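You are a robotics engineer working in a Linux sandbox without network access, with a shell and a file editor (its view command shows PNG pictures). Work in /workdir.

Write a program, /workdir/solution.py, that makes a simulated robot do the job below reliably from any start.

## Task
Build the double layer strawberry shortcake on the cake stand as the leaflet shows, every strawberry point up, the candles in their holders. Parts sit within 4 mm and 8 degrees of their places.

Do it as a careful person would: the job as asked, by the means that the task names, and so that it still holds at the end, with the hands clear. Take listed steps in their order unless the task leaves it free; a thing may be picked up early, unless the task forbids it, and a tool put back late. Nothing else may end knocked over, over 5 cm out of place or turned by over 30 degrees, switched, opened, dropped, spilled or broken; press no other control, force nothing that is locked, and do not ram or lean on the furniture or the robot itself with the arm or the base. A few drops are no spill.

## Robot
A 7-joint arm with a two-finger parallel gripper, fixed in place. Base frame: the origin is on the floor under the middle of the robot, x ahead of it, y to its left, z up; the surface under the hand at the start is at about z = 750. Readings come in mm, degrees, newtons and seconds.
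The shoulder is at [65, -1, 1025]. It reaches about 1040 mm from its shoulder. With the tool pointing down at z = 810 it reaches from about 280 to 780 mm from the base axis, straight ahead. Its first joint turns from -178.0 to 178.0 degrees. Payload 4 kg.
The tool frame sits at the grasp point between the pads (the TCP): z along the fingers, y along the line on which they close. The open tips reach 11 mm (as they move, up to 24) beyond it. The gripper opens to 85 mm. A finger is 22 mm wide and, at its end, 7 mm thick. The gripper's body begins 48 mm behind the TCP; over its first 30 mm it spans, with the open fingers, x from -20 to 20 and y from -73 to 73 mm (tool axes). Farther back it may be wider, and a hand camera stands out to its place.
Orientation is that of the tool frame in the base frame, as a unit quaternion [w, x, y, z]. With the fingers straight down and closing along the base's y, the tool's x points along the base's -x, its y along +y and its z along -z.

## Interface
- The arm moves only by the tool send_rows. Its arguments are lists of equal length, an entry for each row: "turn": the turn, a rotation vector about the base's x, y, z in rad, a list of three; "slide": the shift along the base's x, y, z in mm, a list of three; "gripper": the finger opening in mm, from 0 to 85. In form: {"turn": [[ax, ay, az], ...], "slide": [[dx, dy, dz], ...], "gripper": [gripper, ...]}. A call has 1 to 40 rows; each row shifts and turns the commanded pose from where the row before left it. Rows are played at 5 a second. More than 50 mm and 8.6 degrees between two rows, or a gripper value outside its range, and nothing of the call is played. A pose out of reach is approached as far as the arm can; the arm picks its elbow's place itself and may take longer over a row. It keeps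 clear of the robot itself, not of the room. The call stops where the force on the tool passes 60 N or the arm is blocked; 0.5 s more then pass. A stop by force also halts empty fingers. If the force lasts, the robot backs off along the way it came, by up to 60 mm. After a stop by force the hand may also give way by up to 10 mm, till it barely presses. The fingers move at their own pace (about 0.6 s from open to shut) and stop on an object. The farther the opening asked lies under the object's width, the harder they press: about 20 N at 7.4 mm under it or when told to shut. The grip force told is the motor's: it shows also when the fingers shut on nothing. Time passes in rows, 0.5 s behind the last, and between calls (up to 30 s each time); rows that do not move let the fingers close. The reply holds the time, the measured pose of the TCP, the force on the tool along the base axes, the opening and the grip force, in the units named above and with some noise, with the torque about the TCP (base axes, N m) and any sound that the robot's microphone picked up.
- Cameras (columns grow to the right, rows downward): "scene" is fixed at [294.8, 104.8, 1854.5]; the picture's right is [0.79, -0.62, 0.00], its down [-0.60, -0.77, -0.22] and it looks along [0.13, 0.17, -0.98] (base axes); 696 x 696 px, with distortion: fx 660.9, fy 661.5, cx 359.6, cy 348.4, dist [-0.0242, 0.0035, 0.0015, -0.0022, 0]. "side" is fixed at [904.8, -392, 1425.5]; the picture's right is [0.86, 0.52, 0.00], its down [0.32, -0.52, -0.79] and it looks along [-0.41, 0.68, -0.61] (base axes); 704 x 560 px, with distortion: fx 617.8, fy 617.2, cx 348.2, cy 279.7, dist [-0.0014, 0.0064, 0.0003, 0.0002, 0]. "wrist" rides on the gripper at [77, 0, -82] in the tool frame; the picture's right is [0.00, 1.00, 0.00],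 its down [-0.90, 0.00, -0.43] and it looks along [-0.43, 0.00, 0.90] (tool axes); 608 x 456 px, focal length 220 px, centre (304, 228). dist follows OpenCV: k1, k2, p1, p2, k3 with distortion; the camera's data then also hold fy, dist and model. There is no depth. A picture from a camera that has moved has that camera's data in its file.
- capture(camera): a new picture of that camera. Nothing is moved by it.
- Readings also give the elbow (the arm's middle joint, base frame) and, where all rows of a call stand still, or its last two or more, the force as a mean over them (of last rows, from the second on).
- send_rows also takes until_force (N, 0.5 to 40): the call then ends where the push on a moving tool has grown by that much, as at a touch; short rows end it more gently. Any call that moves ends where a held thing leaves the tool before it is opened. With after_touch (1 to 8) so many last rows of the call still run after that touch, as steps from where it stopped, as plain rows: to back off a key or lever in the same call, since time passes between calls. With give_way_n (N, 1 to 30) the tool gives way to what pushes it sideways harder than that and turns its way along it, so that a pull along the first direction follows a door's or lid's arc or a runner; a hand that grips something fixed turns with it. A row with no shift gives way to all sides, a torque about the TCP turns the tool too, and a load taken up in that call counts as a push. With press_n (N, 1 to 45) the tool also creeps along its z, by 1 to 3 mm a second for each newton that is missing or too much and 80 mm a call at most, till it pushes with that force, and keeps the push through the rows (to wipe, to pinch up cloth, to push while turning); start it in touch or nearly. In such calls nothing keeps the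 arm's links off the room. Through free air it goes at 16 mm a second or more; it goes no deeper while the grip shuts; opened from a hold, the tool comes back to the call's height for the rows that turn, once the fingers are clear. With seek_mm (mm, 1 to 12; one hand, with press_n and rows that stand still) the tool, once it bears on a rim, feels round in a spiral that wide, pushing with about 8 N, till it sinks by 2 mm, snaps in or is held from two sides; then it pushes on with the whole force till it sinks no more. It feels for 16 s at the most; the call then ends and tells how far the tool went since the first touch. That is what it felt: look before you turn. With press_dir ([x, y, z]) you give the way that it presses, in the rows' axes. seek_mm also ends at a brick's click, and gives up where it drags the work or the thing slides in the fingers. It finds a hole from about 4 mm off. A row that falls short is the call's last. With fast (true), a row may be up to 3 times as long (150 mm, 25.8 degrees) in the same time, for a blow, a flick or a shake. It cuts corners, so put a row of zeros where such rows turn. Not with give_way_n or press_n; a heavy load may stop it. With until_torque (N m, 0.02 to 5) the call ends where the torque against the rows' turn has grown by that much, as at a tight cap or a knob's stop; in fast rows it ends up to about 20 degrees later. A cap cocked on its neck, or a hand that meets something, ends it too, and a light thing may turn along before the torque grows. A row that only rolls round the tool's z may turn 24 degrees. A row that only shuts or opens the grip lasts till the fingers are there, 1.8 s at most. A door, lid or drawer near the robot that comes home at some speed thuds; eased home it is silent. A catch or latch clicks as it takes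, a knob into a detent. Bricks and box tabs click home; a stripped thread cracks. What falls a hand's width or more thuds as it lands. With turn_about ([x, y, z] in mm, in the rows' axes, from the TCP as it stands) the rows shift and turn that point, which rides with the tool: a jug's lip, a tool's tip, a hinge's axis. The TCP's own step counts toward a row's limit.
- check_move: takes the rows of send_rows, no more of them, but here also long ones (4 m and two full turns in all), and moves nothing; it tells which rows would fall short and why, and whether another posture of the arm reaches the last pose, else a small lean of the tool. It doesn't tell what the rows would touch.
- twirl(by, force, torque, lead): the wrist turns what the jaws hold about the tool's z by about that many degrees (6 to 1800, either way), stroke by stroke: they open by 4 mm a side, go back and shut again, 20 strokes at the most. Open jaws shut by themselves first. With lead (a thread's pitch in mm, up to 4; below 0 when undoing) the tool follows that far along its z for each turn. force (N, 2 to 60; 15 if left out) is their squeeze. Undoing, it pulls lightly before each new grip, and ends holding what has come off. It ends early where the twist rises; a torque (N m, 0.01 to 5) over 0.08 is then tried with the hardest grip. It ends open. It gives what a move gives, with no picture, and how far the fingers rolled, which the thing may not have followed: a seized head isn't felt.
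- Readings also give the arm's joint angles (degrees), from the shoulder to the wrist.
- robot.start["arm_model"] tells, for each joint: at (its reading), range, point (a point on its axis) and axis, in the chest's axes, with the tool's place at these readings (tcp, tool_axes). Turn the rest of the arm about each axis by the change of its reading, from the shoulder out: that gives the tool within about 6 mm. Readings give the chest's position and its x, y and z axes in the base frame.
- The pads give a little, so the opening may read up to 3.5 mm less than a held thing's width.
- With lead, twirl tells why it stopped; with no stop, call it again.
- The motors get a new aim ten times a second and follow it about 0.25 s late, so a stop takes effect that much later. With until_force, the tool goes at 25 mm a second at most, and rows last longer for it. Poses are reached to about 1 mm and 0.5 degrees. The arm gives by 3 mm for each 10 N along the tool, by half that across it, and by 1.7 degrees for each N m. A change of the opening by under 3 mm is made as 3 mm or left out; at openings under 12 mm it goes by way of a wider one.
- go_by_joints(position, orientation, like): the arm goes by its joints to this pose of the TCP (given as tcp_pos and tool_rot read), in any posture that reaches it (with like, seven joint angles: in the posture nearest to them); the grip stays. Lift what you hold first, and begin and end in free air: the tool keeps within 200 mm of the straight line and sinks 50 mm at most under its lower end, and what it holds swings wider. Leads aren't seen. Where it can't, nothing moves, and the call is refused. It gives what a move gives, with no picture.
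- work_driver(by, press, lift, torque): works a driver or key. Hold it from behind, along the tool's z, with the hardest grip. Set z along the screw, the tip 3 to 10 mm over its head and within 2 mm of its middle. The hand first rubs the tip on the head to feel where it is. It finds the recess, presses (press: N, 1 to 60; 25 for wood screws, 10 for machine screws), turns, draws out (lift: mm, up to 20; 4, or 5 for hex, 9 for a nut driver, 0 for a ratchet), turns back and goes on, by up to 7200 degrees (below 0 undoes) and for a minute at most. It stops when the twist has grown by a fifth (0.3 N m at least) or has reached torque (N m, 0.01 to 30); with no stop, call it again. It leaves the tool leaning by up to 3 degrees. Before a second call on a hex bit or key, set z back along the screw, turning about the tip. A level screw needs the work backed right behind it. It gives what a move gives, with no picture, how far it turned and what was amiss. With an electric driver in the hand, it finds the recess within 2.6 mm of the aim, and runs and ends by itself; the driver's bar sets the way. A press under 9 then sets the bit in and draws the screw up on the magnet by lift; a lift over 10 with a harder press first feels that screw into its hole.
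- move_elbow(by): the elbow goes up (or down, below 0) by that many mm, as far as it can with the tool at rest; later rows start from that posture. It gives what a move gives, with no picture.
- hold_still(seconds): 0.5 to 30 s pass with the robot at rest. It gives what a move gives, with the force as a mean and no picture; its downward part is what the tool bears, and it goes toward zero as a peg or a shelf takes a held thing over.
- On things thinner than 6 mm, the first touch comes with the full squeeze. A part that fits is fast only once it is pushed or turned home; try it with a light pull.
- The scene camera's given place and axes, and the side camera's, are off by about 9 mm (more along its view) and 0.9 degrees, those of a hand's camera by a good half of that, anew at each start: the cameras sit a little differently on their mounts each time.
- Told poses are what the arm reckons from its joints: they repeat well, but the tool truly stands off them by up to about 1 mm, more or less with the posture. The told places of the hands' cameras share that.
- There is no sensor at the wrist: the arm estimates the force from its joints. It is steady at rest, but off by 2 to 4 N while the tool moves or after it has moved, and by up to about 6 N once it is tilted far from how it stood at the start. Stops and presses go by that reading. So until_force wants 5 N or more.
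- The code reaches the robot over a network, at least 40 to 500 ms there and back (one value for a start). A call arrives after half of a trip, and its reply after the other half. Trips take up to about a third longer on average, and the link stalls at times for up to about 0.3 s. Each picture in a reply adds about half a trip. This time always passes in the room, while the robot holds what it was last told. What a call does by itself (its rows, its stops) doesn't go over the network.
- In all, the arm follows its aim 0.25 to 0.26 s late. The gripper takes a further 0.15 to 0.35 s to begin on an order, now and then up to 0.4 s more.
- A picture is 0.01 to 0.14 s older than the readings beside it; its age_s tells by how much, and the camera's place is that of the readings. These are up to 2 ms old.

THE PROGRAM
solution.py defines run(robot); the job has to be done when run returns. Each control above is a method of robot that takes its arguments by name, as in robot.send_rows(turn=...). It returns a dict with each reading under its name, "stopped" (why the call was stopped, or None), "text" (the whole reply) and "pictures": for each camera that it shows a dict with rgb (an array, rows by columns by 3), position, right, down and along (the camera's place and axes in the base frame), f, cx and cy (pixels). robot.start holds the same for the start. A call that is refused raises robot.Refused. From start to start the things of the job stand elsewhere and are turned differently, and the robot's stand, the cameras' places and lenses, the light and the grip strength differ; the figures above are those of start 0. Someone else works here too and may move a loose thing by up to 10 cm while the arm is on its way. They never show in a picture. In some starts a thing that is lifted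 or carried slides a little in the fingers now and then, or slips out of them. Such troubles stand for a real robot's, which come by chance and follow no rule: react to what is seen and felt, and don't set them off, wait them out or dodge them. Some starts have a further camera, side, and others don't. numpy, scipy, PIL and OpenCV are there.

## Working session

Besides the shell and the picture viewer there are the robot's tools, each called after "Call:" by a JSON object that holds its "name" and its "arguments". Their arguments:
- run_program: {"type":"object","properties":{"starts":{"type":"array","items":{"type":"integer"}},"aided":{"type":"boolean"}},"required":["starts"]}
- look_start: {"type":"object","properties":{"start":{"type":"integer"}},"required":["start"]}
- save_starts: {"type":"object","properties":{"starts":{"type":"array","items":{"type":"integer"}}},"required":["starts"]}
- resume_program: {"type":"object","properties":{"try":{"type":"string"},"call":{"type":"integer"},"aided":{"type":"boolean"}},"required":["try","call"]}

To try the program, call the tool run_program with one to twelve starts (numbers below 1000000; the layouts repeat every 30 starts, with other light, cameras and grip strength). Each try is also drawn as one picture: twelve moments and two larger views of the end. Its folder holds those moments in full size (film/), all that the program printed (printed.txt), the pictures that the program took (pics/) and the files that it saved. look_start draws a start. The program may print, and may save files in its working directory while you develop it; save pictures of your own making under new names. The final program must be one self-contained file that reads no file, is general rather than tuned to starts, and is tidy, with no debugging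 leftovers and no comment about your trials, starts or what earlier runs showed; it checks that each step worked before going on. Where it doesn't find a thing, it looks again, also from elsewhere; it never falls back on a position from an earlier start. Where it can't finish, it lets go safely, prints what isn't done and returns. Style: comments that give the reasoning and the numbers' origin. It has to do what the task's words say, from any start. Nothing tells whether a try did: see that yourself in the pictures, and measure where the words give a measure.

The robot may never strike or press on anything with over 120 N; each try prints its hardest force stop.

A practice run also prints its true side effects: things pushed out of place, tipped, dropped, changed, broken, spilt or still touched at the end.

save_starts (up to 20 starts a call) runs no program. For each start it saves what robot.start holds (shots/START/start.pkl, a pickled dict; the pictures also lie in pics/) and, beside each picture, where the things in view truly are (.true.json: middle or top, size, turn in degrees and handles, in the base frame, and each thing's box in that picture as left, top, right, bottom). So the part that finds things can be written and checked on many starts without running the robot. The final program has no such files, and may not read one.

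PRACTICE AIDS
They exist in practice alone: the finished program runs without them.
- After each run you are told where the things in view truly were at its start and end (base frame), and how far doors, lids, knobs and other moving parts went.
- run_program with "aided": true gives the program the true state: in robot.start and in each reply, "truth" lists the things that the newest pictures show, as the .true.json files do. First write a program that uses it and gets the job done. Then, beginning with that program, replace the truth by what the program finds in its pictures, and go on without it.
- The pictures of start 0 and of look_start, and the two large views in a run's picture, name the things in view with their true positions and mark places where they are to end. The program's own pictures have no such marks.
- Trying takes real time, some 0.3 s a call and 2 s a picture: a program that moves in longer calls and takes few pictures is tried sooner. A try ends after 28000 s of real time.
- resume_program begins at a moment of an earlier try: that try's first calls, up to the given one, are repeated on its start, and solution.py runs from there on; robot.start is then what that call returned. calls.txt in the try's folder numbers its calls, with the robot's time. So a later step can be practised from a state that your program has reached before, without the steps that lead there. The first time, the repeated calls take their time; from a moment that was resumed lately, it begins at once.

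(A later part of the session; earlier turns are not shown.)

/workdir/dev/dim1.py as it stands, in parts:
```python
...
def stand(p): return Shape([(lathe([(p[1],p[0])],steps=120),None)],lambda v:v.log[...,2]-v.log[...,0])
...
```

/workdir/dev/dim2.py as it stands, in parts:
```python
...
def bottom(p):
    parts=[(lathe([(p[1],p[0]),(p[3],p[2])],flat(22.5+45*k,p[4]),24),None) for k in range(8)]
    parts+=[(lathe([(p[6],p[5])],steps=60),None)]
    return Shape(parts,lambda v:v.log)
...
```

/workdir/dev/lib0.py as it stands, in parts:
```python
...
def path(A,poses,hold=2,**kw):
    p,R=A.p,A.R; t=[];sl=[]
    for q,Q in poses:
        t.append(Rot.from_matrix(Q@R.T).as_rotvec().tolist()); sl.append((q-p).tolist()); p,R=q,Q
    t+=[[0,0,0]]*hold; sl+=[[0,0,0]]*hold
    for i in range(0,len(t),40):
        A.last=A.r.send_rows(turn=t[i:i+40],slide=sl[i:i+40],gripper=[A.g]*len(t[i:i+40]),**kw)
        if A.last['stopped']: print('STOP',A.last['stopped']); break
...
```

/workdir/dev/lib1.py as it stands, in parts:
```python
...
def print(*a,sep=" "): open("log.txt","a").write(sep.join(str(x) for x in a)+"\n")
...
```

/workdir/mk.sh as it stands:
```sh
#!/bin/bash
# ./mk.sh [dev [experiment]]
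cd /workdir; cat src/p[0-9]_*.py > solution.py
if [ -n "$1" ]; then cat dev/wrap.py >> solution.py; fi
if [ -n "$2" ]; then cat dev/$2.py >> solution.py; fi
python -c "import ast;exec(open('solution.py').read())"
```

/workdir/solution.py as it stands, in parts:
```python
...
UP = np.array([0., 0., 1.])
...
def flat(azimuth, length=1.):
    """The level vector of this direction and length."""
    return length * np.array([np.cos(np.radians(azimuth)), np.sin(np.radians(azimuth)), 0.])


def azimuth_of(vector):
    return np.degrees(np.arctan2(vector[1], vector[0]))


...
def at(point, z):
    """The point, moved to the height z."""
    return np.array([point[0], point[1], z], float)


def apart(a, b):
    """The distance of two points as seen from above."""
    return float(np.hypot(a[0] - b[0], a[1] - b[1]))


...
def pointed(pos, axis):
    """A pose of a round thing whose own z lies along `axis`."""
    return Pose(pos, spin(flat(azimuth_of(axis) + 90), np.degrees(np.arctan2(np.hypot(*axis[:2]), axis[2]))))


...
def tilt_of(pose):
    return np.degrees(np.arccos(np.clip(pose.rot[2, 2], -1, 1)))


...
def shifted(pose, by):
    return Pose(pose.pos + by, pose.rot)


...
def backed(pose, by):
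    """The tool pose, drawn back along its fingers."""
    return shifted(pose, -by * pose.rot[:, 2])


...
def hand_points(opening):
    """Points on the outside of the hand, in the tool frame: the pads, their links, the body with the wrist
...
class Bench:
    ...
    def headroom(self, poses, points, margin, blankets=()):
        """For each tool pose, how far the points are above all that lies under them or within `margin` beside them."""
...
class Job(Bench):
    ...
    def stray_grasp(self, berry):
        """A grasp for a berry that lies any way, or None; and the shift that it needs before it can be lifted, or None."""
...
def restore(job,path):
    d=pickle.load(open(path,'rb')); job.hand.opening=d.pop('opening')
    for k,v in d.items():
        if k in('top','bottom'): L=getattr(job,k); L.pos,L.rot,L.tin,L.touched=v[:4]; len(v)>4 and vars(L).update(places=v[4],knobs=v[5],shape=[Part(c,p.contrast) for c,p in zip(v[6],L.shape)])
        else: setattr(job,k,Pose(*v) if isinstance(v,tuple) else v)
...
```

Call:
{"name": "resume_program", "arguments": {"try": "081_start216", "call": 432, "aided": true}}

```text
start 216: the program ran to its end; ended at 1035 s after 125 calls; force stops 0; side effects: none; picture: runs/085_start216/film.png
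truly, at the start (base frame, mm): cake stand middle [547.0, 365.0, 777.0], turned -45.0 degrees; bottom sponge layer middle [363.0, 584.0, 825.0], turned -35.0 degrees; top sponge layer middle [767.0, 181.0, 816.0], turned -35.0 degrees; hulled strawberry middle [298.0, 349.0, 777.0], turned -45.0 degrees; hulled strawberry middle [319.0, 421.0, 777.0], turned 2.0 degrees; hulled strawberry middle [244.0, 397.0, 777.0], turned 49.0 degrees; hulled strawberry middle [268.0, 471.0, 777.0], turned 96.0 degrees; hulled strawberry middle [197.0, 451.0, 777.0], turned 143.0 degrees; hulled strawberry middle [212.0, 518.0, 777.0], turned -170.0 degrees; hulled strawberry middle [148.0, 504.0, 777.0], turned -123.0 degrees; hulled strawberry middle [530.0, 114.0, 777.0], turned -76.0 degrees; hulled strawberry middle [600.0, 133.0, 777.0], turned -29.0 degrees; hulled strawberry middle [585.0, 67.0, 777.0], turned 18.0 degrees; hulled strawberry middle [650.0, 81.0, 777.0], turned 65.0 degrees; hulled strawberry middle [633.0, 14.0, 777.0], turned 112.0 degrees; hulled strawberry middle [705.0, 34.0, 777.0], turned 159.0 degrees
truly, at the end (base frame, mm): cake stand middle [547.0, 365.0, 777.0], turned -45.0 degrees; bottom sponge layer middle [547.0, 365.0, 821.0], turned -45.0 degrees; top sponge layer middle [545.0, 366.0, 883.0], turned -47.0 degrees; hulled strawberry middle [493.0, 312.0, 840.0], turned -18.0 degrees; hulled strawberry middle [471.0, 366.0, 840.0], turned 29.0 degrees; hulled strawberry middle [493.0, 419.0, 840.0], turned 77.0 degrees; hulled strawberry middle [497.0, 419.0, 911.0], turned -3.0 degrees; hulled strawberry middle [615.0, 381.0, 911.0], turned 41.0 degrees; hulled strawberry middle [524.0, 296.0, 911.0], turned 87.0 degrees; hulled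 strawberry middle [566.0, 434.0, 911.0], turned 147.0 degrees; hulled strawberry middle [475.0, 349.0, 911.0], turned 28.0 degrees; hulled strawberry middle [595.0, 313.0, 911.0], turned -124.0 degrees; birthday candle middle [520.0, 374.0, 932.0], turned -45.0 degrees; birthday candle middle [551.0, 339.0, 932.0], turned -136.0 degrees; birthday candle middle [565.0, 384.0, 932.0], turned -17.0 degrees; maple pastry board middle [512.0, 329.0, 756.0], turned -45.0 degrees
built
```

```bash
cd /workdir; grep -v "  grip\|fit fit_stray" runs/085_start216/log.txt | cut -c1-200
```

```text
> place_candle c0 t791
#1 c1 t791 find_stray [553.5, 337.7, 982.4] w0.0/29.6 F [-1.3, 0.5, 0.9]
> inspect c1 t791
#2 c3 t794 inspect [430.2, 411.2, 970.6] w60.1/0.1 F [2.0, 0.2, -1.3]
#3 c5 t797 inspect [565.4, 368.1, 1008.1] w60.1/0.1 F [-0.7, 0.9, -0.6]
#4 c7 t800 inspect [550.1, 227.0, 970.3] w60.1/0.1 F [0.1, 3.2, -1.6]
  = inspect [541.4 345.  900.5] yaw -47.3 axis [73.3 68.  -0.3] []
> pick_lying_candle c7 t800
> put_on_tin c15 t814
#5 c21 t833 put_on_tin [330.9, 530.6, 901.0] w85.2/0.0 F [0.2, 0.0, -1.9]
#6 c22 t833 find_stray [330.9, 530.6, 901.0] w85.2/0.0 F [0.2, 0.0, -1.9]
> inspect c22 t833
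#7 c24 t836 inspect [222.7, 557.3, 865.6] w60.5/0.0 F [-0.6, 0.3, -1.5]
#8 c26 t839 inspect [363.0, 575.4, 865.0] w60.5/0.0 F [0.2, -0.7, -0.7]
#9 c28 t842 inspect [408.3, 440.8, 907.7] w60.5/0.0 F [0.9, -1.3, -1.7]
  = inspect [396.6 559.2 793.9] yaw 56.7 axis [-83.9  54.4   0.4] []
> pick_lying_candle c28 t842
> insert_candle c36 t858
#10 c39 t869 insert_candle [542.7, 321.6, 975.0] w7.8/37.0 F [-1.6, -0.9, -2.1]
    fit approach TOP [553.  377.8 894.7] moved [-2.5  1.7  0. ] yaw -40.1 tilt 0.0 share 0.20 | vs truth [ 8.  12.8 -0.3] tilt 0 yaw -47.0
    lead 4.1 off 15.2
#11 c41 t877 find_layer [494.7, 329.2, 1006.2] w7.8/37.1 F [-0.4, -0.7, -3.1]
    fit find_layer TOP [544.  364.  894.7] moved [ 0.5 -0.1  0. ] yaw -47.4 tilt 0.0 share 0.57 | vs truth [-1.  -1.  -0.3] tilt 0 yaw -47.0
    lead 8.7 off 2.5
#12 c43 t879 find_layer [492.5, 330.1, 1004.9] w7.8/36.5 F [1.8, -0.1, -0.9]
    fit find_layer TOP [544.  363.7 894.7] moved [ 0.  -0.3  0. ] yaw -47.3 tilt 0.0 share 0.58 | vs truth [-1.  -1.3 -0.3] tilt 0 yaw -47.0
    lead 11.1 off 0.3
#13 c45 t888 insert_candle [540.9, 320.2, 992.9] w7.8/37.3 F [2.6, 0.1, -2.2]
    fit insert_candle CANDLE_END [551.3 336.5 941.4] moved [-0.4 -0.4  0. ] yaw -88.9 tilt 0.7 share 0.86 
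    fit fit_near TOP [547.  365.6 894.7] moved [3.  1.9 0. ] yaw -47.3 tilt 0.0 share 0.34 | vs truth [ 2.   0.6 -0.3] tilt 0 yaw -47.0
  STOP insert_candle stopped in row 6: the force on the tool changed by as much a [541.3, 321.1, 958.8] 7.8 36.6
> feel_candle c51 t897
  STOP feel_candle stopped in row 16: the force on the tool changed by as much  [352.6, 564.9, 844.1] 7.8 36.8
#14 c55 t907 feel_candle [352.8, 564.7, 864.0] w7.8/37.1 F [1.2, -0.4, -2.5]
    fit feel_candle CANDLE_END [364.1 582.8 809.8] moved [0.2 0.8 0. ] yaw -89.3 tilt 0.7 share 0.85 
    fit feel_candle CANDLE [363.8 582.6 809.8] moved [-0.4 -0.2 -0. ] yaw -89.2 tilt 4.7 share 0.84 
  = feel_candle [-54.2  -0.2  21. ] yaw 83.3 axis [99.7  1.1  8.1] []
#15 c57 t911 insert_candle [536.9, 316.3, 976.2] w7.8/36.4 F [-0.1, -1.0, -3.6]
    fit approach TOP [550.3 377.5 894.7] moved [ 0.3 -1.2  0. ] yaw -44.8 tilt 0.0 share 0.19 | vs truth [ 5.3 12.5 -0.3] tilt 0 yaw -47.0
    lead 4.1 off 15.2
#16 c59 t919 find_layer [492.4, 328.5, 1005.0] w7.8/36.7 F [0.6, 0.1, -2.2]
    fit find_layer TOP [544.6 364.4 894.7] moved [ 0.6 -2.3  0. ] yaw -47.3 tilt 0.0 share 0.60 | vs truth [-0.4 -0.6 -0.3] tilt 0 yaw -47.0
    lead 8.1 off 0.9
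#17 c61 t921 find_layer [493.9, 329.7, 1006.2] w7.8/36.8 F [0.7, 0.5, -0.1]
    fit find_layer TOP [544.6 364.4 894.7] moved [-0.   0.1  0. ] yaw -47.2 tilt 0.0 share 0.58 | vs truth [-0.4 -0.6 -0.3] tilt 0 yaw -47.0
    lead 10.3 off 0.1
#18 c63 t930 insert_candle [537.3, 317.7, 993.8] w7.8/36.5 F [0.7, -1.0, -4.3]
    fit insert_candle CANDLE_END [550.8 340.2 941.3] moved [ 0.8  0.8 -0. ] yaw -88.9 tilt 1.0 share 0.85 
    fit fit_near TOP [547.2 366.6 894.7] moved [2.6 2.1 0. ] yaw -47.2 tilt 0.0 share 0.38 | vs truth [ 2.2  1.6 -0.3] tilt 0 yaw -47.0
#19 c71 t942 place_candle [511.1, 270.1, 944.8] w18.3/0.1 F [1.0, 2.1, -3.0]
    fit seated CANDLE_TOP [554.4 342.8 895.9] moved [1.2 2.6 0. ] yaw 0.0 tilt 0.0 share 0.87 
#20 c72 t942 find_stray [511.1, 270.1, 944.8] w18.3/0.1 F [1.0, 2.1, -3.0]
> inspect c72 t942
#21 c74 t951 inspect [464.5, 462.1, 970.2] w60.1/0.1 F [0.3, -1.6, -0.4]
#22 c76 t954 inspect [601.6, 423.1, 969.3] w60.1/0.1 F [0.3, 2.1, 0.1]
#23 c78 t957 inspect [591.5, 281.8, 979.6] w60.1/0.0 F [-1.4, 2.0, 0.8]
#24 c80 t961 inspect [504.5, 323.3, 970.0] w60.1/0.1 F [0.1, 1.1, 0.1]
#25 c82 t964 inspect [602.3, 419.2, 1009.6] w60.1/0.0 F [-0.7, -1.1, 0.1]
#26 c84 t967 inspect [679.5, 321.5, 969.9] w60.1/0.1 F [-1.5, -0.1, 0.6]
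#27 c86 t971 find_stray [421.4, 257.1, 1013.9] w84.9/0.1 F [1.3, 0.7, -1.1]
> inspect c86 t971
#28 c88 t974 inspect [435.0, 398.2, 970.5] w60.1/0.0 F [-0.3, -1.7, -0.3]
#29 c90 t977 inspect [570.5, 351.1, 1009.1] w60.1/0.0 F [0.3, -0.3, -0.2]
#30 c92 t980 inspect [550.6, 210.7, 970.3] w60.1/0.1 F [0.7, 0.8, 0.7]
  = inspect [550.6 338.3 905.3] yaw -0.0 axis [  0.1   0.1 100. ] []
#31 c94 t984 pick_candle [550.5, 338.2, 1006.7] w22.0/0.1 F [0.4, -1.5, 0.9]
    fit pick_candle CANDLE_TOP [551.  338.5 895.9] moved [0.4 0.1 0. ] yaw 0.0 tilt 0.0 share 0.93 
> insert_candle c97 t990
#32 c99 t992 insert_candle [549.9, 338.4, 979.8] w8.1/36.8 F [0.3, 1.8, -0.6]
    fit approach TOP [544.6 364.2 894.7] moved [-0.  -0.2  0. ] yaw -47.4 tilt 0.0 share 0.43 | vs truth [-0.4 -0.8 -0.3] tilt 0 yaw -47.0
    lead 11.6 off 0.2
    fit insert_candle CANDLE_END [549.9 337.9 923.8] moved [-0.  -0.5  0. ] yaw -0.5 tilt 0.0 share 0.76 
    fit fit_near TOP [544.3 364.1 894.7] moved [-0.2 -0.4  0. ] yaw -47.2 tilt 0.0 share 0.73 | vs truth [-0.7 -0.9 -0.3] tilt 0 yaw -47.0
#33 c105 t1002 place_candle [551.5, 338.4, 1007.0] w18.3/0.1 F [1.0, 0.5, -1.2]
    fit seated CANDLE_TOP [551.  338.2 895.9] moved [0.7 0.5 0. ] yaw 0.0 tilt 0.0 share 0.89 
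> place_candle c105 t1002
#34 c107 t1006 pick_candle [380.6, 268.8, 890.7] w22.3/0.1 F [0.4, 0.3, 1.1]
    fit pick_candle CANDLE_TOP [380.2 267.5 770.9] moved [-1.1 -1.1  0. ] yaw 0.0 tilt 0.0 share 0.87 
> insert_candle c113 t1016
#35 c115 t1020 insert_candle [518.3, 372.4, 982.0] w7.8/36.5 F [-0.8, 0.3, 0.5]
    fit approach TOP [544.7 364.3 894.7] moved [ 0.1 -0.2  0. ] yaw -47.4 tilt 0.0 share 0.42 | vs truth [-0.3 -0.7 -0.3] tilt 0 yaw -47.0
    lead 10.0 off 0.2
    fit insert_candle CANDLE_END [520.  372.9 926.6] moved [1.1 0.4 0. ] yaw 0.5 tilt 0.4 share 0.83 
    fit fit_near TOP [544.3 363.9 894.7] moved [-0.3 -0.5  0. ] yaw -47.2 tilt 0.0 share 0.57 | vs truth [-0.7 -1.1 -0.3] tilt 0 yaw -47.0
#36 c120 t1029 place_candle [517.6, 372.1, 1005.7] w18.3/0.1 F [0.3, 0.8, -1.4]
    fit seated CANDLE_TOP [519.7 372.6 895.9] moved [1.2 0.7 0. ] yaw 0.0 tilt 0.0 share 0.90 
> check_cake c120 t1029
> check_berries c120 t1029
#37 c122 t1031 check_berries [490.9, 328.7, 1033.2] w85.2/0.1 F [0.7, 0.0, 0.0]
    fit approach TOP [544.5 364.  894.7] moved [-0.  -0.5  0. ] yaw -47.3 tilt 0.0 share 0.52 | vs truth [-0.5 -2.  -0.3] tilt 0 yaw -47.0
    lead 10.0 off 0.5
    fit check_berries BERRY [594.1 311.3 895.7] moved [ 0.8 -0.2  0. ] yaw 0.0 tilt 0.0 share 0.83 | vs truth [-0.9 -1.7 -0.3] tilt 0
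    fit check_berries BERRY [614.3 379.9 895.7] moved [-0.3 -0.4  0. ] yaw 0.0 tilt 0.0 share 0.90 | vs truth [-0.7 -1.1 -0.3] tilt 0
    fit check_berries BERRY [565.6 432.4 895.7] moved [-0.1 -0.7  0. ] yaw 0.0 tilt 0.0 share 0.93 | vs truth [-0.4 -1.6 -0.3] tilt 0
    fit check_berries BERRY [496.  417.6 895.7] moved [0.5 0.4 0. ] yaw 0.0 tilt 0.0 share 0.85 | vs truth [-1.  -1.4 -0.3] tilt 0
    fit check_berries BERRY [474.4 347.8 895.7] moved [ 0.2 -0.7  0. ] yaw 0.0 tilt 0.0 share 0.89 | vs truth [-0.6 -1.2 -0.3] tilt 0
    fit check_berries BERRY [523.1 295.  895.7] moved [ 0.  -0.6  0. ] yaw 0.0 tilt 0.0 share 0.87 | vs truth [-0.9 -1.  -0.3] tilt 0
#38 c124 t1033 check_cake [531.2, 369.4, 1042.6] w85.2/0.0 F [0.0, -0.1, -0.2]
    fit seated CANDLE_TOP [565.4 382.1 895.9] moved [-0.4 -0.5  0. ] yaw 0.0 tilt 0.0 share 0.92 
    fit seated CANDLE_TOP [550.8 338.3 895.9] moved [0.5 0.5 0. ] yaw 0.0 tilt 0.0 share 0.95 
    fit seated CANDLE_TOP [519.5 372.5 895.9] moved [1.1 0.6 0. ] yaw 0.0 tilt 0.0 share 0.96 
```

```bash
cd /workdir; ./mk.sh dev; cat > dev/cov3.py <<'EOF'
import sys,time; sys.path.insert(0,'.')
exec(open('solution.py').read())
class R: start={}
job=Job(R()); restore(job,'runs/081_start212/state_191_fill.pk'); job.loose['berry'].pop(0)
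b=pointed(np.array([658.2,235.3,780.3]),np.array([.262,.912,-.315]))
t=time.time(); g,w=job.stray_grasp(b); print(g and (g.pos,azimuth_of(g.rot[:,0]),tilt_of(g)),w,time.time()-t)
if g: print(job.headroom([g,shifted(g,w),backed(shifted(g,w),45)],hand_points(40),0))
# coverage map over the board for lying berries
rng=np.random.default_rng(0)
for across in range(160,-161,-20):
    row=''
    for along in range(-400,401,20):
        p=job.stand.pos+flat(job.heading,along)+across*job.behind
        if any(apart(p,top)<r+12 for top,r in [(job.stand.pos,100),(job.bottom.tin,62),(job.top.tin,62)]) or any(apart(p,f)<28 for f in job.loose['berry']): row+=' '; continue
        ax=flat(rng.uniform(0,360))-.3*UP; ax/=np.linalg.norm(ax)
        g,w=job.stray_grasp(pointed(at(p,job.board+13)-14*ax,ax))
        row+='#' if g is None else '.' if w is None else {30:'3',15:'1',7:'7'}[round(np.linalg.norm(w))]
    print(f'{across:5d}',row)
EOF
timeout 550 python dev/cov3.py
```

```text
(array([654. , 252.5, 792.9]), np.float64(-29.250419701600823), np.float64(180.0)) [-26.2  14.7   0. ] 0.3588271141052246
[ 7.5  7.5 52.5]
  160 ........#################################
  140 ................#########......########.#
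  120 .................1#######.....##########.
  100 .....##.........3#     #1.....###########
   80 ....     ......3#       #3....##     ####
   60 ...       ....3#         #1..3#       ###
   40 ...       ....3           1..3#       ###
   20 ...       ....#           #..3#       ###
    0 ...       ....#           #..3#       ###
  -20 ...      .....#           #...##      ##.
  -40 ....    ......3           3...3##   ###..
  -60 ..............3#         #3....3#####7...
  -80 ...............3#       #3.......7111....
 -100 ................3#     #3..... ......  ..
 -120 .................31###13.....   .  .   ..
 -140 .............................   .  ..  ..
 -160 ....................#........... ........
```

```bash
cd /workdir; ./mk.sh; wc solution.py; python -m pyflakes solution.py 2>&1 | head; awk 'length>135' solution.py | wc -l; grep -n "open(\|pickle\|truth\|LOG" solution.py; cp solution.py old/solution_v10.py; cat dev/score.py
```

```text
 1553 10156 81161 solution.py
python3.13: No module named pyflakes
6
import pickle,glob,sys,numpy as np,re
def flat(a,r): return r*np.array([np.cos(np.radians(a)),np.sin(np.radians(a))])
def state(fs):
    "latest truth of each place"
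    out={}
    for f in fs:
        T=pickle.load(open(f,'rb')).get('truth') or []
        st=[t for t in T if 'stand' in t['name']]
        if st: out['stand']=st[0]
        if 'stand' not in out: continue
        c=np.array(out['stand']['centre'][:2]); h=out['stand']['yaw']
        for t in T:
            p=np.array(t['centre'][:2]); z=t['centre'][2]
            if 'sponge' in t['name']: out[t['name'][:3]]=(p-c,t['yaw']-h,t['tilt'],z)
            if 'straw' in t['name']:
                for key,z0,n,r in (('L',840,8,76),('U',911,6,72)):
                    d=[p-c-flat(h+360/n*k,r) for k in range(n)]; k=int(np.argmin(np.linalg.norm(d,axis=1)))
                    if abs(z-z0)<5 and np.linalg.norm(d[k])<20: out[key+str(k)]=(d[k],t['tilt'],z)
    return out
for r in sys.argv[1:]:
    fs=sorted(glob.glob(r+'/[0-9]*.pkl')); cut=[k for k,f in enumerate(fs) if 'pinch_holder' in f]
    a=state(fs[:cut[0]+1]) if cut else {}; b=state(fs); log=open(r+'/log.txt').read()
    f=lambda s,k,n:' '.join((f'{np.linalg.norm(s[k+str(j)][0]):.1f}'+(f'/{s[k+str(j)][1]}' if s[k+str(j)][1] else '')) if k+str(j) in s else '-' for j in range(n))
    print(r[5:],'bot',b['bot'][:2],'top',b['top'][:3],'str',re.findall(r'strength (\S+)',log),'nudges',log.count('> nudge'),'raise',log.count('RAISE'),'stop',log.count('STOP'))
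    print('    before',f(a,'L',8),'| after',f(b,'L',8),'| upper',f(b,'U',6))
```

Call:
{"name": "run_program", "arguments": {"starts": [20,21,22,23,24,25,26,27,28,29], "aided": false}}

```text
start 20: the program ran to its end; ended at 830 s after 407 calls; force stops 0; side effects: none; picture: runs/086_start20/film.png
truly, at the start (base frame, mm): cake stand middle [565.0, 344.0, 777.0], turned -45.0 degrees; bottom sponge layer middle [382.0, 564.0, 825.0], turned -35.0 degrees; top sponge layer middle [784.0, 159.0, 816.0], turned -35.0 degrees; hulled strawberry middle [316.0, 329.0, 777.0], turned -45.0 degrees; hulled strawberry middle [337.0, 401.0, 777.0], turned 2.0 degrees; hulled strawberry middle [262.0, 377.0, 777.0], turned 49.0 degrees; hulled strawberry middle [286.0, 451.0, 777.0], turned 96.0 degrees; hulled strawberry middle [215.0, 431.0, 777.0], turned 143.0 degrees; hulled strawberry middle [231.0, 498.0, 777.0], turned -170.0 degrees; hulled strawberry middle [166.0, 485.0, 777.0], turned -123.0 degrees; hulled strawberry middle [547.0, 93.0, 777.0], turned -76.0 degrees; hulled strawberry middle [617.0, 112.0, 777.0], turned -29.0 degrees; hulled strawberry middle [602.0, 46.0, 777.0], turned 18.0 degrees; hulled strawberry middle [667.0, 60.0, 777.0], turned 65.0 degrees; hulled strawberry middle [650.0, -7.0, 777.0], turned 112.0 degrees; hulled strawberry middle [722.0, 13.0, 777.0], turned 159.0 degrees
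truly, at the end (base frame, mm): cake stand middle [565.0, 344.0, 777.0], turned -45.0 degrees; bottom sponge layer middle [565.0, 344.0, 821.0], turned -45.0 degrees; top sponge layer middle [566.0, 344.0, 883.0], turned -45.0 degrees; hulled strawberry middle [566.0, 268.0, 840.0], turned -66.0 degrees; hulled strawberry middle [512.0, 291.0, 840.0], turned -19.0 degrees; hulled strawberry middle [489.0, 345.0, 840.0], turned 28.0 degrees; hulled strawberry middle [512.0, 399.0, 840.0], turned 76.0 degrees; hulled strawberry middle [565.0, 420.0, 840.0], turned 115.0 degrees; hulled strawberry middle [620.0, 398.0, 840.0], turned 157.0 degrees; hulled strawberry middle [641.0, 344.0, 840.0], turned -166.0 degrees; hulled strawberry middle [619.0, 290.0, 840.0], turned -60.0 degrees; hulled strawberry middle [514.0, 394.0, 911.0], turned -2.0 degrees; hulled strawberry middle [636.0, 363.0, 911.0], turned 43.0 degrees; hulled strawberry middle [547.0, 274.0, 911.0], turned 87.0 degrees; hulled strawberry middle [585.0, 414.0, 911.0], turned 148.0 degrees; hulled strawberry middle [497.0, 325.0, 911.0], turned -170.0 degrees
The cake is built.

start 21: the program ran to its end; ended at 813 s after 399 calls; force stops 0; side effects: none; picture: runs/086_start21/film.png
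truly, at the start (base frame, mm): cake stand middle [553.0, 365.0, 777.0], turned -45.0 degrees; bottom sponge layer middle [370.0, 585.0, 825.0], turned -35.0 degrees; top sponge layer middle [772.0, 181.0, 816.0], turned -35.0 degrees; hulled strawberry middle [304.0, 350.0, 777.0], turned -45.0 degrees; hulled strawberry middle [325.0, 422.0, 777.0], turned 2.0 degrees; hulled strawberry middle [250.0, 398.0, 777.0], turned 49.0 degrees; hulled strawberry middle [274.0, 472.0, 777.0], turned 96.0 degrees; hulled strawberry middle [203.0, 453.0, 777.0], turned 143.0 degrees; hulled strawberry middle [219.0, 519.0, 777.0], turned -170.0 degrees; hulled strawberry middle [154.0, 506.0, 777.0], turned -123.0 degrees; hulled strawberry middle [535.0, 115.0, 777.0], turned -76.0 degrees; hulled strawberry middle [605.0, 133.0, 777.0], turned -29.0 degrees; hulled strawberry middle [590.0, 67.0, 777.0], turned 18.0 degrees; hulled strawberry middle [655.0, 81.0, 777.0], turned 65.0 degrees; hulled strawberry middle [638.0, 14.0, 777.0], turned 112.0 degrees; hulled strawberry middle [710.0, 34.0, 777.0], turned 159.0 degrees
truly, at the end (base frame, mm): cake stand middle [554.0, 365.0, 777.0], turned -45.0 degrees; bottom sponge layer middle [554.0, 366.0, 821.0], turned -46.0 degrees; top sponge layer middle [554.0, 366.0, 883.0], turned -45.0 degrees; hulled strawberry middle [554.0, 290.0, 840.0], turned -68.0 degrees; hulled strawberry middle [500.0, 312.0, 840.0], turned -18.0 degrees; hulled strawberry middle [478.0, 366.0, 840.0], turned 28.0 degrees; hulled strawberry middle [501.0, 420.0, 840.0], turned 76.0 degrees; hulled strawberry middle [554.0, 441.0, 840.0], turned 115.0 degrees; hulled strawberry middle [609.0, 418.0, 840.0], turned 158.0 degrees;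 hulled strawberry middle [630.0, 365.0, 840.0], turned -166.0 degrees; hulled strawberry middle [606.0, 312.0, 840.0], turned -61.0 degrees; hulled strawberry middle [503.0, 417.0, 911.0], turned 0.0 degrees; hulled strawberry middle [624.0, 385.0, 911.0], turned 44.0 degrees; hulled strawberry middle [536.0, 296.0, 911.0], turned 88.0 degrees; hulled strawberry middle [573.0, 434.0, 911.0], turned 149.0 degrees; hulled strawberry middle [485.0, 347.0, 911.0], turned -169.0 degrees
The cake is built.

start 22: the program ran to its end; ended at 882 s after 417 calls; force stops 0; side effects: none; picture: runs/086_start22/film.png
truly, at the start (base frame, mm): cake stand middle [547.0, 365.0, 777.0], turned -45.0 degrees; bottom sponge layer middle [363.0, 584.0, 825.0], turned -35.0 degrees; top sponge layer middle [767.0, 181.0, 816.0], turned -35.0 degrees; hulled strawberry middle [298.0, 349.0, 777.0], turned -45.0 degrees; hulled strawberry middle [319.0, 421.0, 777.0], turned 2.0 degrees; hulled strawberry middle [244.0, 397.0, 777.0], turned 49.0 degrees; hulled strawberry middle [268.0, 471.0, 777.0], turned 96.0 degrees; hulled strawberry middle [197.0, 451.0, 777.0], turned 143.0 degrees; hulled strawberry middle [212.0, 518.0, 777.0], turned -170.0 degrees; hulled strawberry middle [148.0, 504.0, 777.0], turned -123.0 degrees; hulled strawberry middle [530.0, 114.0, 777.0], turned -76.0 degrees; hulled strawberry middle [600.0, 133.0, 777.0], turned -29.0 degrees; hulled strawberry middle [585.0, 67.0, 777.0], turned 18.0 degrees; hulled strawberry middle [650.0, 81.0, 777.0], turned 65.0 degrees; hulled strawberry middle [633.0, 14.0, 777.0], turned 112.0 degrees; hulled strawberry middle [705.0, 34.0, 777.0], turned 159.0 degrees
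truly, at the end (base frame, mm): cake stand middle [547.0, 365.0, 777.0], turned -45.0 degrees; bottom sponge layer middle [547.0, 364.0, 821.0], turned -45.0 degrees; top sponge layer middle [548.0, 366.0, 883.0], turned -45.0 degrees; hulled strawberry middle [547.0, 289.0, 840.0], turned -66.0 degrees; hulled strawberry middle [493.0, 311.0, 840.0], turned -18.0 degrees; hulled strawberry middle [471.0, 365.0, 840.0], turned 28.0 degrees; hulled strawberry middle [493.0, 418.0, 840.0], turned 76.0 degrees; hulled strawberry middle [547.0, 440.0, 840.0], turned 115.0 degrees; hulled strawberry middle [601.0, 419.0, 840.0], turned 156.0 degrees; hulled strawberry middle [623.0, 364.0, 840.0], turned -166.0 degrees; hulled strawberry middle [600.0, 311.0, 840.0], turned -60.0 degrees; hulled strawberry middle [496.0, 417.0, 911.0], turned -3.0 degrees; hulled strawberry middle [617.0, 385.0, 911.0], turned 43.0 degrees; hulled strawberry middle [528.0, 297.0, 911.0], turned 89.0 degrees; hulled strawberry middle [567.0, 436.0, 911.0], turned 149.0 degrees; hulled strawberry middle [477.0, 348.0, 911.0], turned -168.0 degrees
The cake is built.

start 23: the program ran to its end; ended at 752 s after 410 calls; force stops 0; side effects: none; picture: runs/086_start23/film.png
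truly, at the start (base frame, mm): cake stand middle [547.0, 365.0, 777.0], turned -45.0 degrees; bottom sponge layer middle [363.0, 584.0, 825.0], turned -35.0 degrees; top sponge layer middle [767.0, 181.0, 816.0], turned -35.0 degrees; hulled strawberry middle [298.0, 349.0, 777.0], turned -45.0 degrees; hulled strawberry middle [319.0, 421.0, 777.0], turned 2.0 degrees; hulled strawberry middle [244.0, 397.0, 777.0], turned 49.0 degrees; hulled strawberry middle [268.0, 471.0, 777.0], turned 96.0 degrees; hulled strawberry middle [197.0, 451.0, 777.0], turned 143.0 degrees; hulled strawberry middle [212.0, 518.0, 777.0], turned -170.0 degrees; hulled strawberry middle [148.0, 504.0, 777.0], turned -123.0 degrees; hulled strawberry middle [530.0, 114.0, 777.0], turned -76.0 degrees; hulled strawberry middle [600.0, 133.0, 777.0], turned -29.0 degrees; hulled strawberry middle [585.0, 67.0, 777.0], turned 18.0 degrees; hulled strawberry middle [650.0, 81.0, 777.0], turned 65.0 degrees; hulled strawberry middle [633.0, 14.0, 777.0], turned 112.0 degrees; hulled strawberry middle [705.0, 34.0, 777.0], turned 159.0 degrees
truly, at the end (base frame, mm): cake stand middle [547.0, 365.0, 777.0], turned -45.0 degrees; bottom sponge layer middle [547.0, 365.0, 821.0], turned -45.0 degrees; top sponge layer middle [548.0, 365.0, 883.0], turned -45.0 degrees; hulled strawberry middle [547.0, 290.0, 840.0], turned -67.0 degrees; hulled strawberry middle [494.0, 311.0, 840.0], turned -19.0 degrees; hulled strawberry middle [472.0, 365.0, 840.0], turned 29.0 degrees; hulled strawberry middle [493.0, 418.0, 840.0], turned 76.0 degrees; hulled strawberry middle [547.0, 441.0, 840.0], turned 114.0 degrees; hulled strawberry middle [601.0, 419.0, 840.0], turned 157.0 degrees;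 hulled strawberry middle [624.0, 365.0, 840.0], turned -166.0 degrees; hulled strawberry middle [601.0, 311.0, 840.0], turned -60.0 degrees; hulled strawberry middle [498.0, 417.0, 911.0], turned -1.0 degrees; hulled strawberry middle [618.0, 384.0, 911.0], turned 43.0 degrees; hulled strawberry middle [530.0, 296.0, 911.0], turned 86.0 degrees; hulled strawberry middle [567.0, 435.0, 911.0], turned 149.0 degrees; hulled strawberry middle [479.0, 346.0, 911.0], turned -168.0 degrees
The cake is built.

start 24: the program ran to its end; ended at 942 s after 448 calls; force stops 0; side effects: none; picture: runs/086_start24/film.png
truly, at the start (base frame, mm): cake stand middle [528.0, 388.0, 777.0], turned -45.0 degrees; bottom sponge layer middle [346.0, 609.0, 825.0], turned -35.0 degrees; top sponge layer middle [746.0, 202.0, 816.0], turned -35.0 degrees; hulled strawberry middle [279.0, 374.0, 777.0], turned -45.0 degrees; hulled strawberry middle [300.0, 446.0, 777.0], turned 2.0 degrees; hulled strawberry middle [225.0, 422.0, 777.0], turned 49.0 degrees; hulled strawberry middle [249.0, 496.0, 777.0], turned 96.0 degrees; hulled strawberry middle [178.0, 477.0, 777.0], turned 143.0 degrees; hulled strawberry middle [195.0, 544.0, 777.0], turned -170.0 degrees; hulled strawberry middle [130.0, 530.0, 777.0], turned -123.0 degrees; hulled strawberry middle [509.0, 137.0, 777.0], turned -76.0 degrees; hulled strawberry middle [579.0, 156.0, 777.0], turned -29.0 degrees; hulled strawberry middle [563.0, 90.0, 777.0], turned 18.0 degrees; hulled strawberry middle [628.0, 103.0, 777.0], turned 65.0 degrees; hulled strawberry middle [612.0, 36.0, 777.0], turned 112.0 degrees; hulled strawberry middle [683.0, 56.0, 777.0], turned 159.0 degrees
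truly, at the end (base frame, mm): cake stand middle [528.0, 388.0, 777.0], turned -46.0 degrees; bottom sponge layer middle [528.0, 388.0, 821.0], turned -45.0 degrees; top sponge layer middle [528.0, 388.0, 883.0], turned -45.0 degrees; hulled strawberry middle [528.0, 311.0, 840.0], turned -69.0 degrees; hulled strawberry middle [474.0, 335.0, 840.0], turned -20.0 degrees; hulled strawberry middle [452.0, 389.0, 840.0], turned 28.0 degrees; hulled strawberry middle [474.0, 442.0, 840.0], turned 76.0 degrees; hulled strawberry middle [529.0, 464.0, 840.0], turned 115.0 degrees; hulled strawberry middle [583.0, 441.0, 840.0], turned 157.0 degrees; hulled strawberry middle [603.0, 386.0, 840.0], turned -167.0 degrees; hulled strawberry middle [581.0, 333.0, 840.0], turned -60.0 degrees; hulled strawberry middle [478.0, 439.0, 911.0], turned -1.0 degrees; hulled strawberry middle [598.0, 406.0, 911.0], turned 43.0 degrees; hulled strawberry middle [510.0, 319.0, 911.0], turned 87.0 degrees; hulled strawberry middle [548.0, 457.0, 911.0], turned 150.0 degrees; hulled strawberry middle [459.0, 370.0, 911.0], turned -167.0 degrees
The cake is built.

start 25: the program ran to its end; ended at 888 s after 432 calls; force stops 0; side effects: none; picture: runs/086_start25/film.png
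truly, at the start (base frame, mm): cake stand middle [547.0, 365.0, 777.0], turned -45.0 degrees; bottom sponge layer middle [363.0, 584.0, 825.0], turned -35.0 degrees; top sponge layer middle [767.0, 181.0, 816.0], turned -35.0 degrees; hulled strawberry middle [298.0, 349.0, 777.0], turned -45.0 degrees; hulled strawberry middle [319.0, 421.0, 777.0], turned 2.0 degrees; hulled strawberry middle [244.0, 397.0, 777.0], turned 49.0 degrees; hulled strawberry middle [268.0, 471.0, 777.0], turned 96.0 degrees; hulled strawberry middle [196.0, 451.0, 777.0], turned 143.0 degrees; hulled strawberry middle [212.0, 518.0, 777.0], turned -170.0 degrees; hulled strawberry middle [148.0, 504.0, 777.0], turned -123.0 degrees; hulled strawberry middle [530.0, 114.0, 777.0], turned -76.0 degrees; hulled strawberry middle [600.0, 133.0, 777.0], turned -29.0 degrees; hulled strawberry middle [585.0, 67.0, 777.0], turned 18.0 degrees; hulled strawberry middle [650.0, 81.0, 777.0], turned 65.0 degrees; hulled strawberry middle [633.0, 14.0, 777.0], turned 112.0 degrees; hulled strawberry middle [705.0, 34.0, 777.0], turned 159.0 degrees
truly, at the end (base frame, mm): cake stand middle [547.0, 365.0, 777.0], turned -45.0 degrees; bottom sponge layer middle [547.0, 366.0, 821.0], turned -45.0 degrees; top sponge layer middle [548.0, 364.0, 883.0], turned -45.0 degrees; hulled strawberry middle [548.0, 290.0, 840.0], turned -68.0 degrees; hulled strawberry middle [494.0, 312.0, 840.0], turned -19.0 degrees; hulled strawberry middle [471.0, 367.0, 840.0], turned 28.0 degrees; hulled strawberry middle [493.0, 419.0, 840.0], turned 76.0 degrees; hulled strawberry middle [547.0, 441.0, 840.0], turned 115.0 degrees; hulled strawberry middle [601.0, 418.0, 840.0], turned 156.0 degrees;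 hulled strawberry middle [622.0, 365.0, 840.0], turned -166.0 degrees; hulled strawberry middle [601.0, 312.0, 840.0], turned -60.0 degrees; hulled strawberry middle [497.0, 416.0, 911.0], turned 1.0 degrees; hulled strawberry middle [617.0, 384.0, 911.0], turned 43.0 degrees; hulled strawberry middle [530.0, 295.0, 911.0], turned 89.0 degrees; hulled strawberry middle [566.0, 435.0, 911.0], turned 150.0 degrees; hulled strawberry middle [478.0, 346.0, 911.0], turned -167.0 degrees
The cake is built.

start 26: the program ran to its end; ended at 883 s after 443 calls; force stops 0; side effects: none; picture: runs/086_start26/film.png
truly, at the start (base frame, mm): cake stand middle [569.0, 346.0, 777.0], turned -45.0 degrees; bottom sponge layer middle [385.0, 566.0, 825.0], turned -35.0 degrees; top sponge layer middle [787.0, 161.0, 816.0], turned -35.0 degrees; hulled strawberry middle [319.0, 330.0, 777.0], turned -45.0 degrees; hulled strawberry middle [340.0, 402.0, 777.0], turned 2.0 degrees; hulled strawberry middle [265.0, 379.0, 777.0], turned 49.0 degrees; hulled strawberry middle [289.0, 453.0, 777.0], turned 96.0 degrees; hulled strawberry middle [218.0, 433.0, 777.0], turned 143.0 degrees; hulled strawberry middle [234.0, 500.0, 777.0], turned -170.0 degrees; hulled strawberry middle [169.0, 486.0, 777.0], turned -123.0 degrees; hulled strawberry middle [550.0, 95.0, 777.0], turned -76.0 degrees; hulled strawberry middle [620.0, 114.0, 777.0], turned -29.0 degrees; hulled strawberry middle [605.0, 48.0, 777.0], turned 18.0 degrees; hulled strawberry middle [670.0, 62.0, 777.0], turned 65.0 degrees; hulled strawberry middle [654.0, -5.0, 777.0], turned 112.0 degrees; hulled strawberry middle [725.0, 15.0, 777.0], turned 159.0 degrees
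truly, at the end (base frame, mm): cake stand middle [569.0, 346.0, 777.0], turned -45.0 degrees; bottom sponge layer middle [568.0, 345.0, 821.0], turned -45.0 degrees; top sponge layer middle [567.0, 345.0, 883.0], turned -45.0 degrees; hulled strawberry middle [568.0, 269.0, 840.0], turned -63.0 degrees; hulled strawberry middle [514.0, 292.0, 840.0], turned -19.0 degrees; hulled strawberry middle [492.0, 346.0, 840.0], turned 28.0 degrees; hulled strawberry middle [515.0, 399.0, 840.0], turned 77.0 degrees; hulled strawberry middle [569.0, 422.0, 840.0], turned 115.0 degrees; hulled strawberry middle [623.0, 399.0, 840.0], turned 158.0 degrees; hulled strawberry middle [643.0, 345.0, 840.0], turned -165.0 degrees; hulled strawberry middle [621.0, 292.0, 840.0], turned -61.0 degrees; hulled strawberry middle [517.0, 397.0, 911.0], turned -2.0 degrees; hulled strawberry middle [635.0, 362.0, 911.0], turned 43.0 degrees; hulled strawberry middle [552.0, 279.0, 911.0], turned 88.0 degrees; hulled strawberry middle [584.0, 413.0, 911.0], turned 150.0 degrees; hulled strawberry middle [501.0, 330.0, 911.0], turned -169.0 degrees
The cake is built.

start 27: the program ran to its end; ended at 810 s after 417 calls; force stops 0; side effects: none; picture: runs/086_start27/film.png
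truly, at the start (base frame, mm): cake stand middle [547.0, 365.0, 777.0], turned -45.0 degrees; bottom sponge layer middle [363.0, 584.0, 825.0], turned -35.0 degrees; top sponge layer middle [767.0, 181.0, 816.0], turned -35.0 degrees; hulled strawberry middle [298.0, 349.0, 777.0], turned -45.0 degrees; hulled strawberry middle [319.0, 421.0, 777.0], turned 2.0 degrees; hulled strawberry middle [244.0, 397.0, 777.0], turned 49.0 degrees; hulled strawberry middle [268.0, 471.0, 777.0], turned 96.0 degrees; hulled strawberry middle [197.0, 451.0, 777.0], turned 143.0 degrees; hulled strawberry middle [212.0, 518.0, 777.0], turned -170.0 degrees; hulled strawberry middle [148.0, 504.0, 777.0], turned -123.0 degrees; hulled strawberry middle [530.0, 114.0, 777.0], turned -76.0 degrees; hulled strawberry middle [600.0, 133.0, 777.0], turned -29.0 degrees; hulled strawberry middle [585.0, 67.0, 777.0], turned 18.0 degrees; hulled strawberry middle [650.0, 81.0, 777.0], turned 65.0 degrees; hulled strawberry middle [633.0, 14.0, 777.0], turned 112.0 degrees; hulled strawberry middle [705.0, 34.0, 777.0], turned 159.0 degrees
truly, at the end (base frame, mm): cake stand middle [486.0, 381.0, 777.0], turned -44.0 degrees; bottom sponge layer middle [487.0, 382.0, 821.0], turned -45.0 degrees; top sponge layer middle [487.0, 382.0, 883.0], turned -45.0 degrees; hulled strawberry middle [487.0, 305.0, 840.0], turned -62.0 degrees; hulled strawberry middle [433.0, 327.0, 840.0], turned -13.0 degrees; hulled strawberry middle [410.0, 382.0, 840.0], turned 34.0 degrees; hulled strawberry middle [433.0, 434.0, 840.0], turned 82.0 degrees; hulled strawberry middle [486.0, 457.0, 840.0], turned 119.0 degrees; hulled strawberry middle [541.0, 435.0, 840.0], turned 162.0 degrees;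 hulled strawberry middle [563.0, 381.0, 840.0], turned -163.0 degrees; hulled strawberry middle [539.0, 327.0, 840.0], turned -58.0 degrees; hulled strawberry middle [435.0, 432.0, 911.0], turned 0.0 degrees; hulled strawberry middle [556.0, 401.0, 911.0], turned 47.0 degrees; hulled strawberry middle [469.0, 312.0, 911.0], turned 89.0 degrees; hulled strawberry middle [504.0, 451.0, 911.0], turned 151.0 degrees; hulled strawberry middle [417.0, 363.0, 911.0], turned -162.0 degrees
The cake is built.

start 28: the program ran to its end; ended at 752 s after 411 calls; force stops 0; side effects: none; picture: runs/086_start28/film.png
truly, at the start (base frame, mm): cake stand middle [547.0, 365.0, 777.0], turned -45.0 degrees; bottom sponge layer middle [363.0, 584.0, 825.0], turned -35.0 degrees; top sponge layer middle [767.0, 181.0, 816.0], turned -35.0 degrees; hulled strawberry middle [298.0, 349.0, 777.0], turned -45.0 degrees; hulled strawberry middle [319.0, 421.0, 777.0], turned 2.0 degrees; hulled strawberry middle [244.0, 397.0, 777.0], turned 49.0 degrees; hulled strawberry middle [268.0, 471.0, 777.0], turned 96.0 degrees; hulled strawberry middle [196.0, 451.0, 777.0], turned 143.0 degrees; hulled strawberry middle [212.0, 518.0, 777.0], turned -170.0 degrees; hulled strawberry middle [148.0, 504.0, 777.0], turned -123.0 degrees; hulled strawberry middle [530.0, 114.0, 777.0], turned -76.0 degrees; hulled strawberry middle [600.0, 133.0, 777.0], turned -29.0 degrees; hulled strawberry middle [585.0, 67.0, 777.0], turned 18.0 degrees; hulled strawberry middle [650.0, 81.0, 777.0], turned 65.0 degrees; hulled strawberry middle [633.0, 14.0, 777.0], turned 112.0 degrees; hulled strawberry middle [705.0, 34.0, 777.0], turned 159.0 degrees
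truly, at the end (base frame, mm): cake stand middle [547.0, 365.0, 777.0], turned -45.0 degrees; bottom sponge layer middle [547.0, 365.0, 821.0], turned -45.0 degrees; top sponge layer middle [547.0, 364.0, 883.0], turned -45.0 degrees; hulled strawberry middle [547.0, 289.0, 840.0], turned -66.0 degrees; hulled strawberry middle [494.0, 312.0, 840.0], turned -19.0 degrees; hulled strawberry middle [470.0, 365.0, 840.0], turned 28.0 degrees; hulled strawberry middle [493.0, 418.0, 840.0], turned 75.0 degrees; hulled strawberry middle [547.0, 441.0, 840.0], turned 116.0 degrees; hulled strawberry middle [601.0, 419.0, 840.0], turned 156.0 degrees; hulled strawberry middle [624.0, 366.0, 840.0], turned -166.0 degrees; hulled strawberry middle [601.0, 311.0, 840.0], turned -61.0 degrees; hulled strawberry middle [496.0, 415.0, 911.0], turned -1.0 degrees; hulled strawberry middle [616.0, 383.0, 911.0], turned 43.0 degrees; hulled strawberry middle [529.0, 295.0, 911.0], turned 87.0 degrees; hulled strawberry middle [565.0, 434.0, 911.0], turned 149.0 degrees; hulled strawberry middle [478.0, 346.0, 911.0], turned -167.0 degrees
The cake is built.

start 29: the program ran to its end; ended at 871 s after 413 calls; force stops 0; side effects: none; picture: runs/086_start29/film.png
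truly, at the start (base frame, mm): cake stand middle [547.0, 365.0, 777.0], turned -45.0 degrees; bottom sponge layer middle [363.0, 584.0, 825.0], turned -35.0 degrees; top sponge layer middle [767.0, 181.0, 816.0], turned -35.0 degrees; hulled strawberry middle [298.0, 349.0, 777.0], turned -45.0 degrees; hulled strawberry middle [319.0, 421.0, 777.0], turned 2.0 degrees; hulled strawberry middle [244.0, 397.0, 777.0], turned 49.0 degrees; hulled strawberry middle [268.0, 471.0, 777.0], turned 96.0 degrees; hulled strawberry middle [197.0, 451.0, 777.0], turned 143.0 degrees; hulled strawberry middle [212.0, 518.0, 777.0], turned -170.0 degrees; hulled strawberry middle [148.0, 504.0, 777.0], turned -123.0 degrees; hulled strawberry middle [530.0, 114.0, 777.0], turned -76.0 degrees; hulled strawberry middle [600.0, 133.0, 777.0], turned -29.0 degrees; hulled strawberry middle [585.0, 67.0, 777.0], turned 18.0 degrees; hulled strawberry middle [650.0, 81.0, 777.0], turned 65.0 degrees; hulled strawberry middle [633.0, 14.0, 777.0], turned 112.0 degrees; hulled strawberry middle [705.0, 34.0, 777.0], turned 159.0 degrees
truly, at the end (base frame, mm): cake stand middle [547.0, 365.0, 777.0], turned -45.0 degrees; bottom sponge layer middle [547.0, 365.0, 821.0], turned -45.0 degrees; top sponge layer middle [547.0, 365.0, 883.0], turned -45.0 degrees; hulled strawberry middle [547.0, 289.0, 840.0], turned -68.0 degrees; hulled strawberry middle [494.0, 311.0, 840.0], turned -19.0 degrees; hulled strawberry middle [470.0, 365.0, 840.0], turned 27.0 degrees; hulled strawberry middle [493.0, 418.0, 840.0], turned 76.0 degrees; hulled strawberry middle [547.0, 441.0, 840.0], turned 114.0 degrees; hulled strawberry middle [602.0, 418.0, 840.0], turned 157.0 degrees;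 hulled strawberry middle [622.0, 364.0, 840.0], turned -165.0 degrees; hulled strawberry middle [601.0, 311.0, 840.0], turned -60.0 degrees; hulled strawberry middle [497.0, 416.0, 911.0], turned 1.0 degrees; hulled strawberry middle [616.0, 383.0, 911.0], turned 43.0 degrees; hulled strawberry middle [529.0, 297.0, 911.0], turned 89.0 degrees; hulled strawberry middle [565.0, 435.0, 911.0], turned 149.0 degrees; hulled strawberry middle [478.0, 346.0, 911.0], turned -169.0 degrees
The cake is built.
```

```bash
cd /workdir; ls runs/086_start26 runs/086_start26/film; ls runs/086_start26/pics | wc -l; cat runs/086_start26/printed.txt; cat dev/ub.py | head -30
```

```text
runs/086_start26:
calls.txt
film
film.png
pics
printed.txt
solution.py

runs/086_start26/film:
00_0s.png
01_47s.png
02_71s.png
03_116s.png
04_147s.png
05_216s.png
06_269s.png
07_373s.png
08_466s.png
09_645s.png
10_756s.png
11_883s.png
166
The cake is built.
import re,sys
for r in sys.argv[1:]:
    log=open(r+'/log.txt').read()
    m=re.findall(r'grip place_berry 37.*\n#.*\n    fit place_berry BERRY \[(.*?)\] moved \[(.*?)\] .*?share (\S+) \| vs truth \[(.*?)\] tilt (\d+)',log)
    f=lambda x:(lambda v:f'{(v[0]**2+v[1]**2)**.5:.1f}')([float(a) for a in x.split()])
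    print(r[5:],' '.join(('^' if float(p.split()[2])>860 else '')+f(mv)+(f'/{t}' if int(t)>1 and abs(float(v.split()[2]))<20 else '') for p,mv,s,v,t in m))
```

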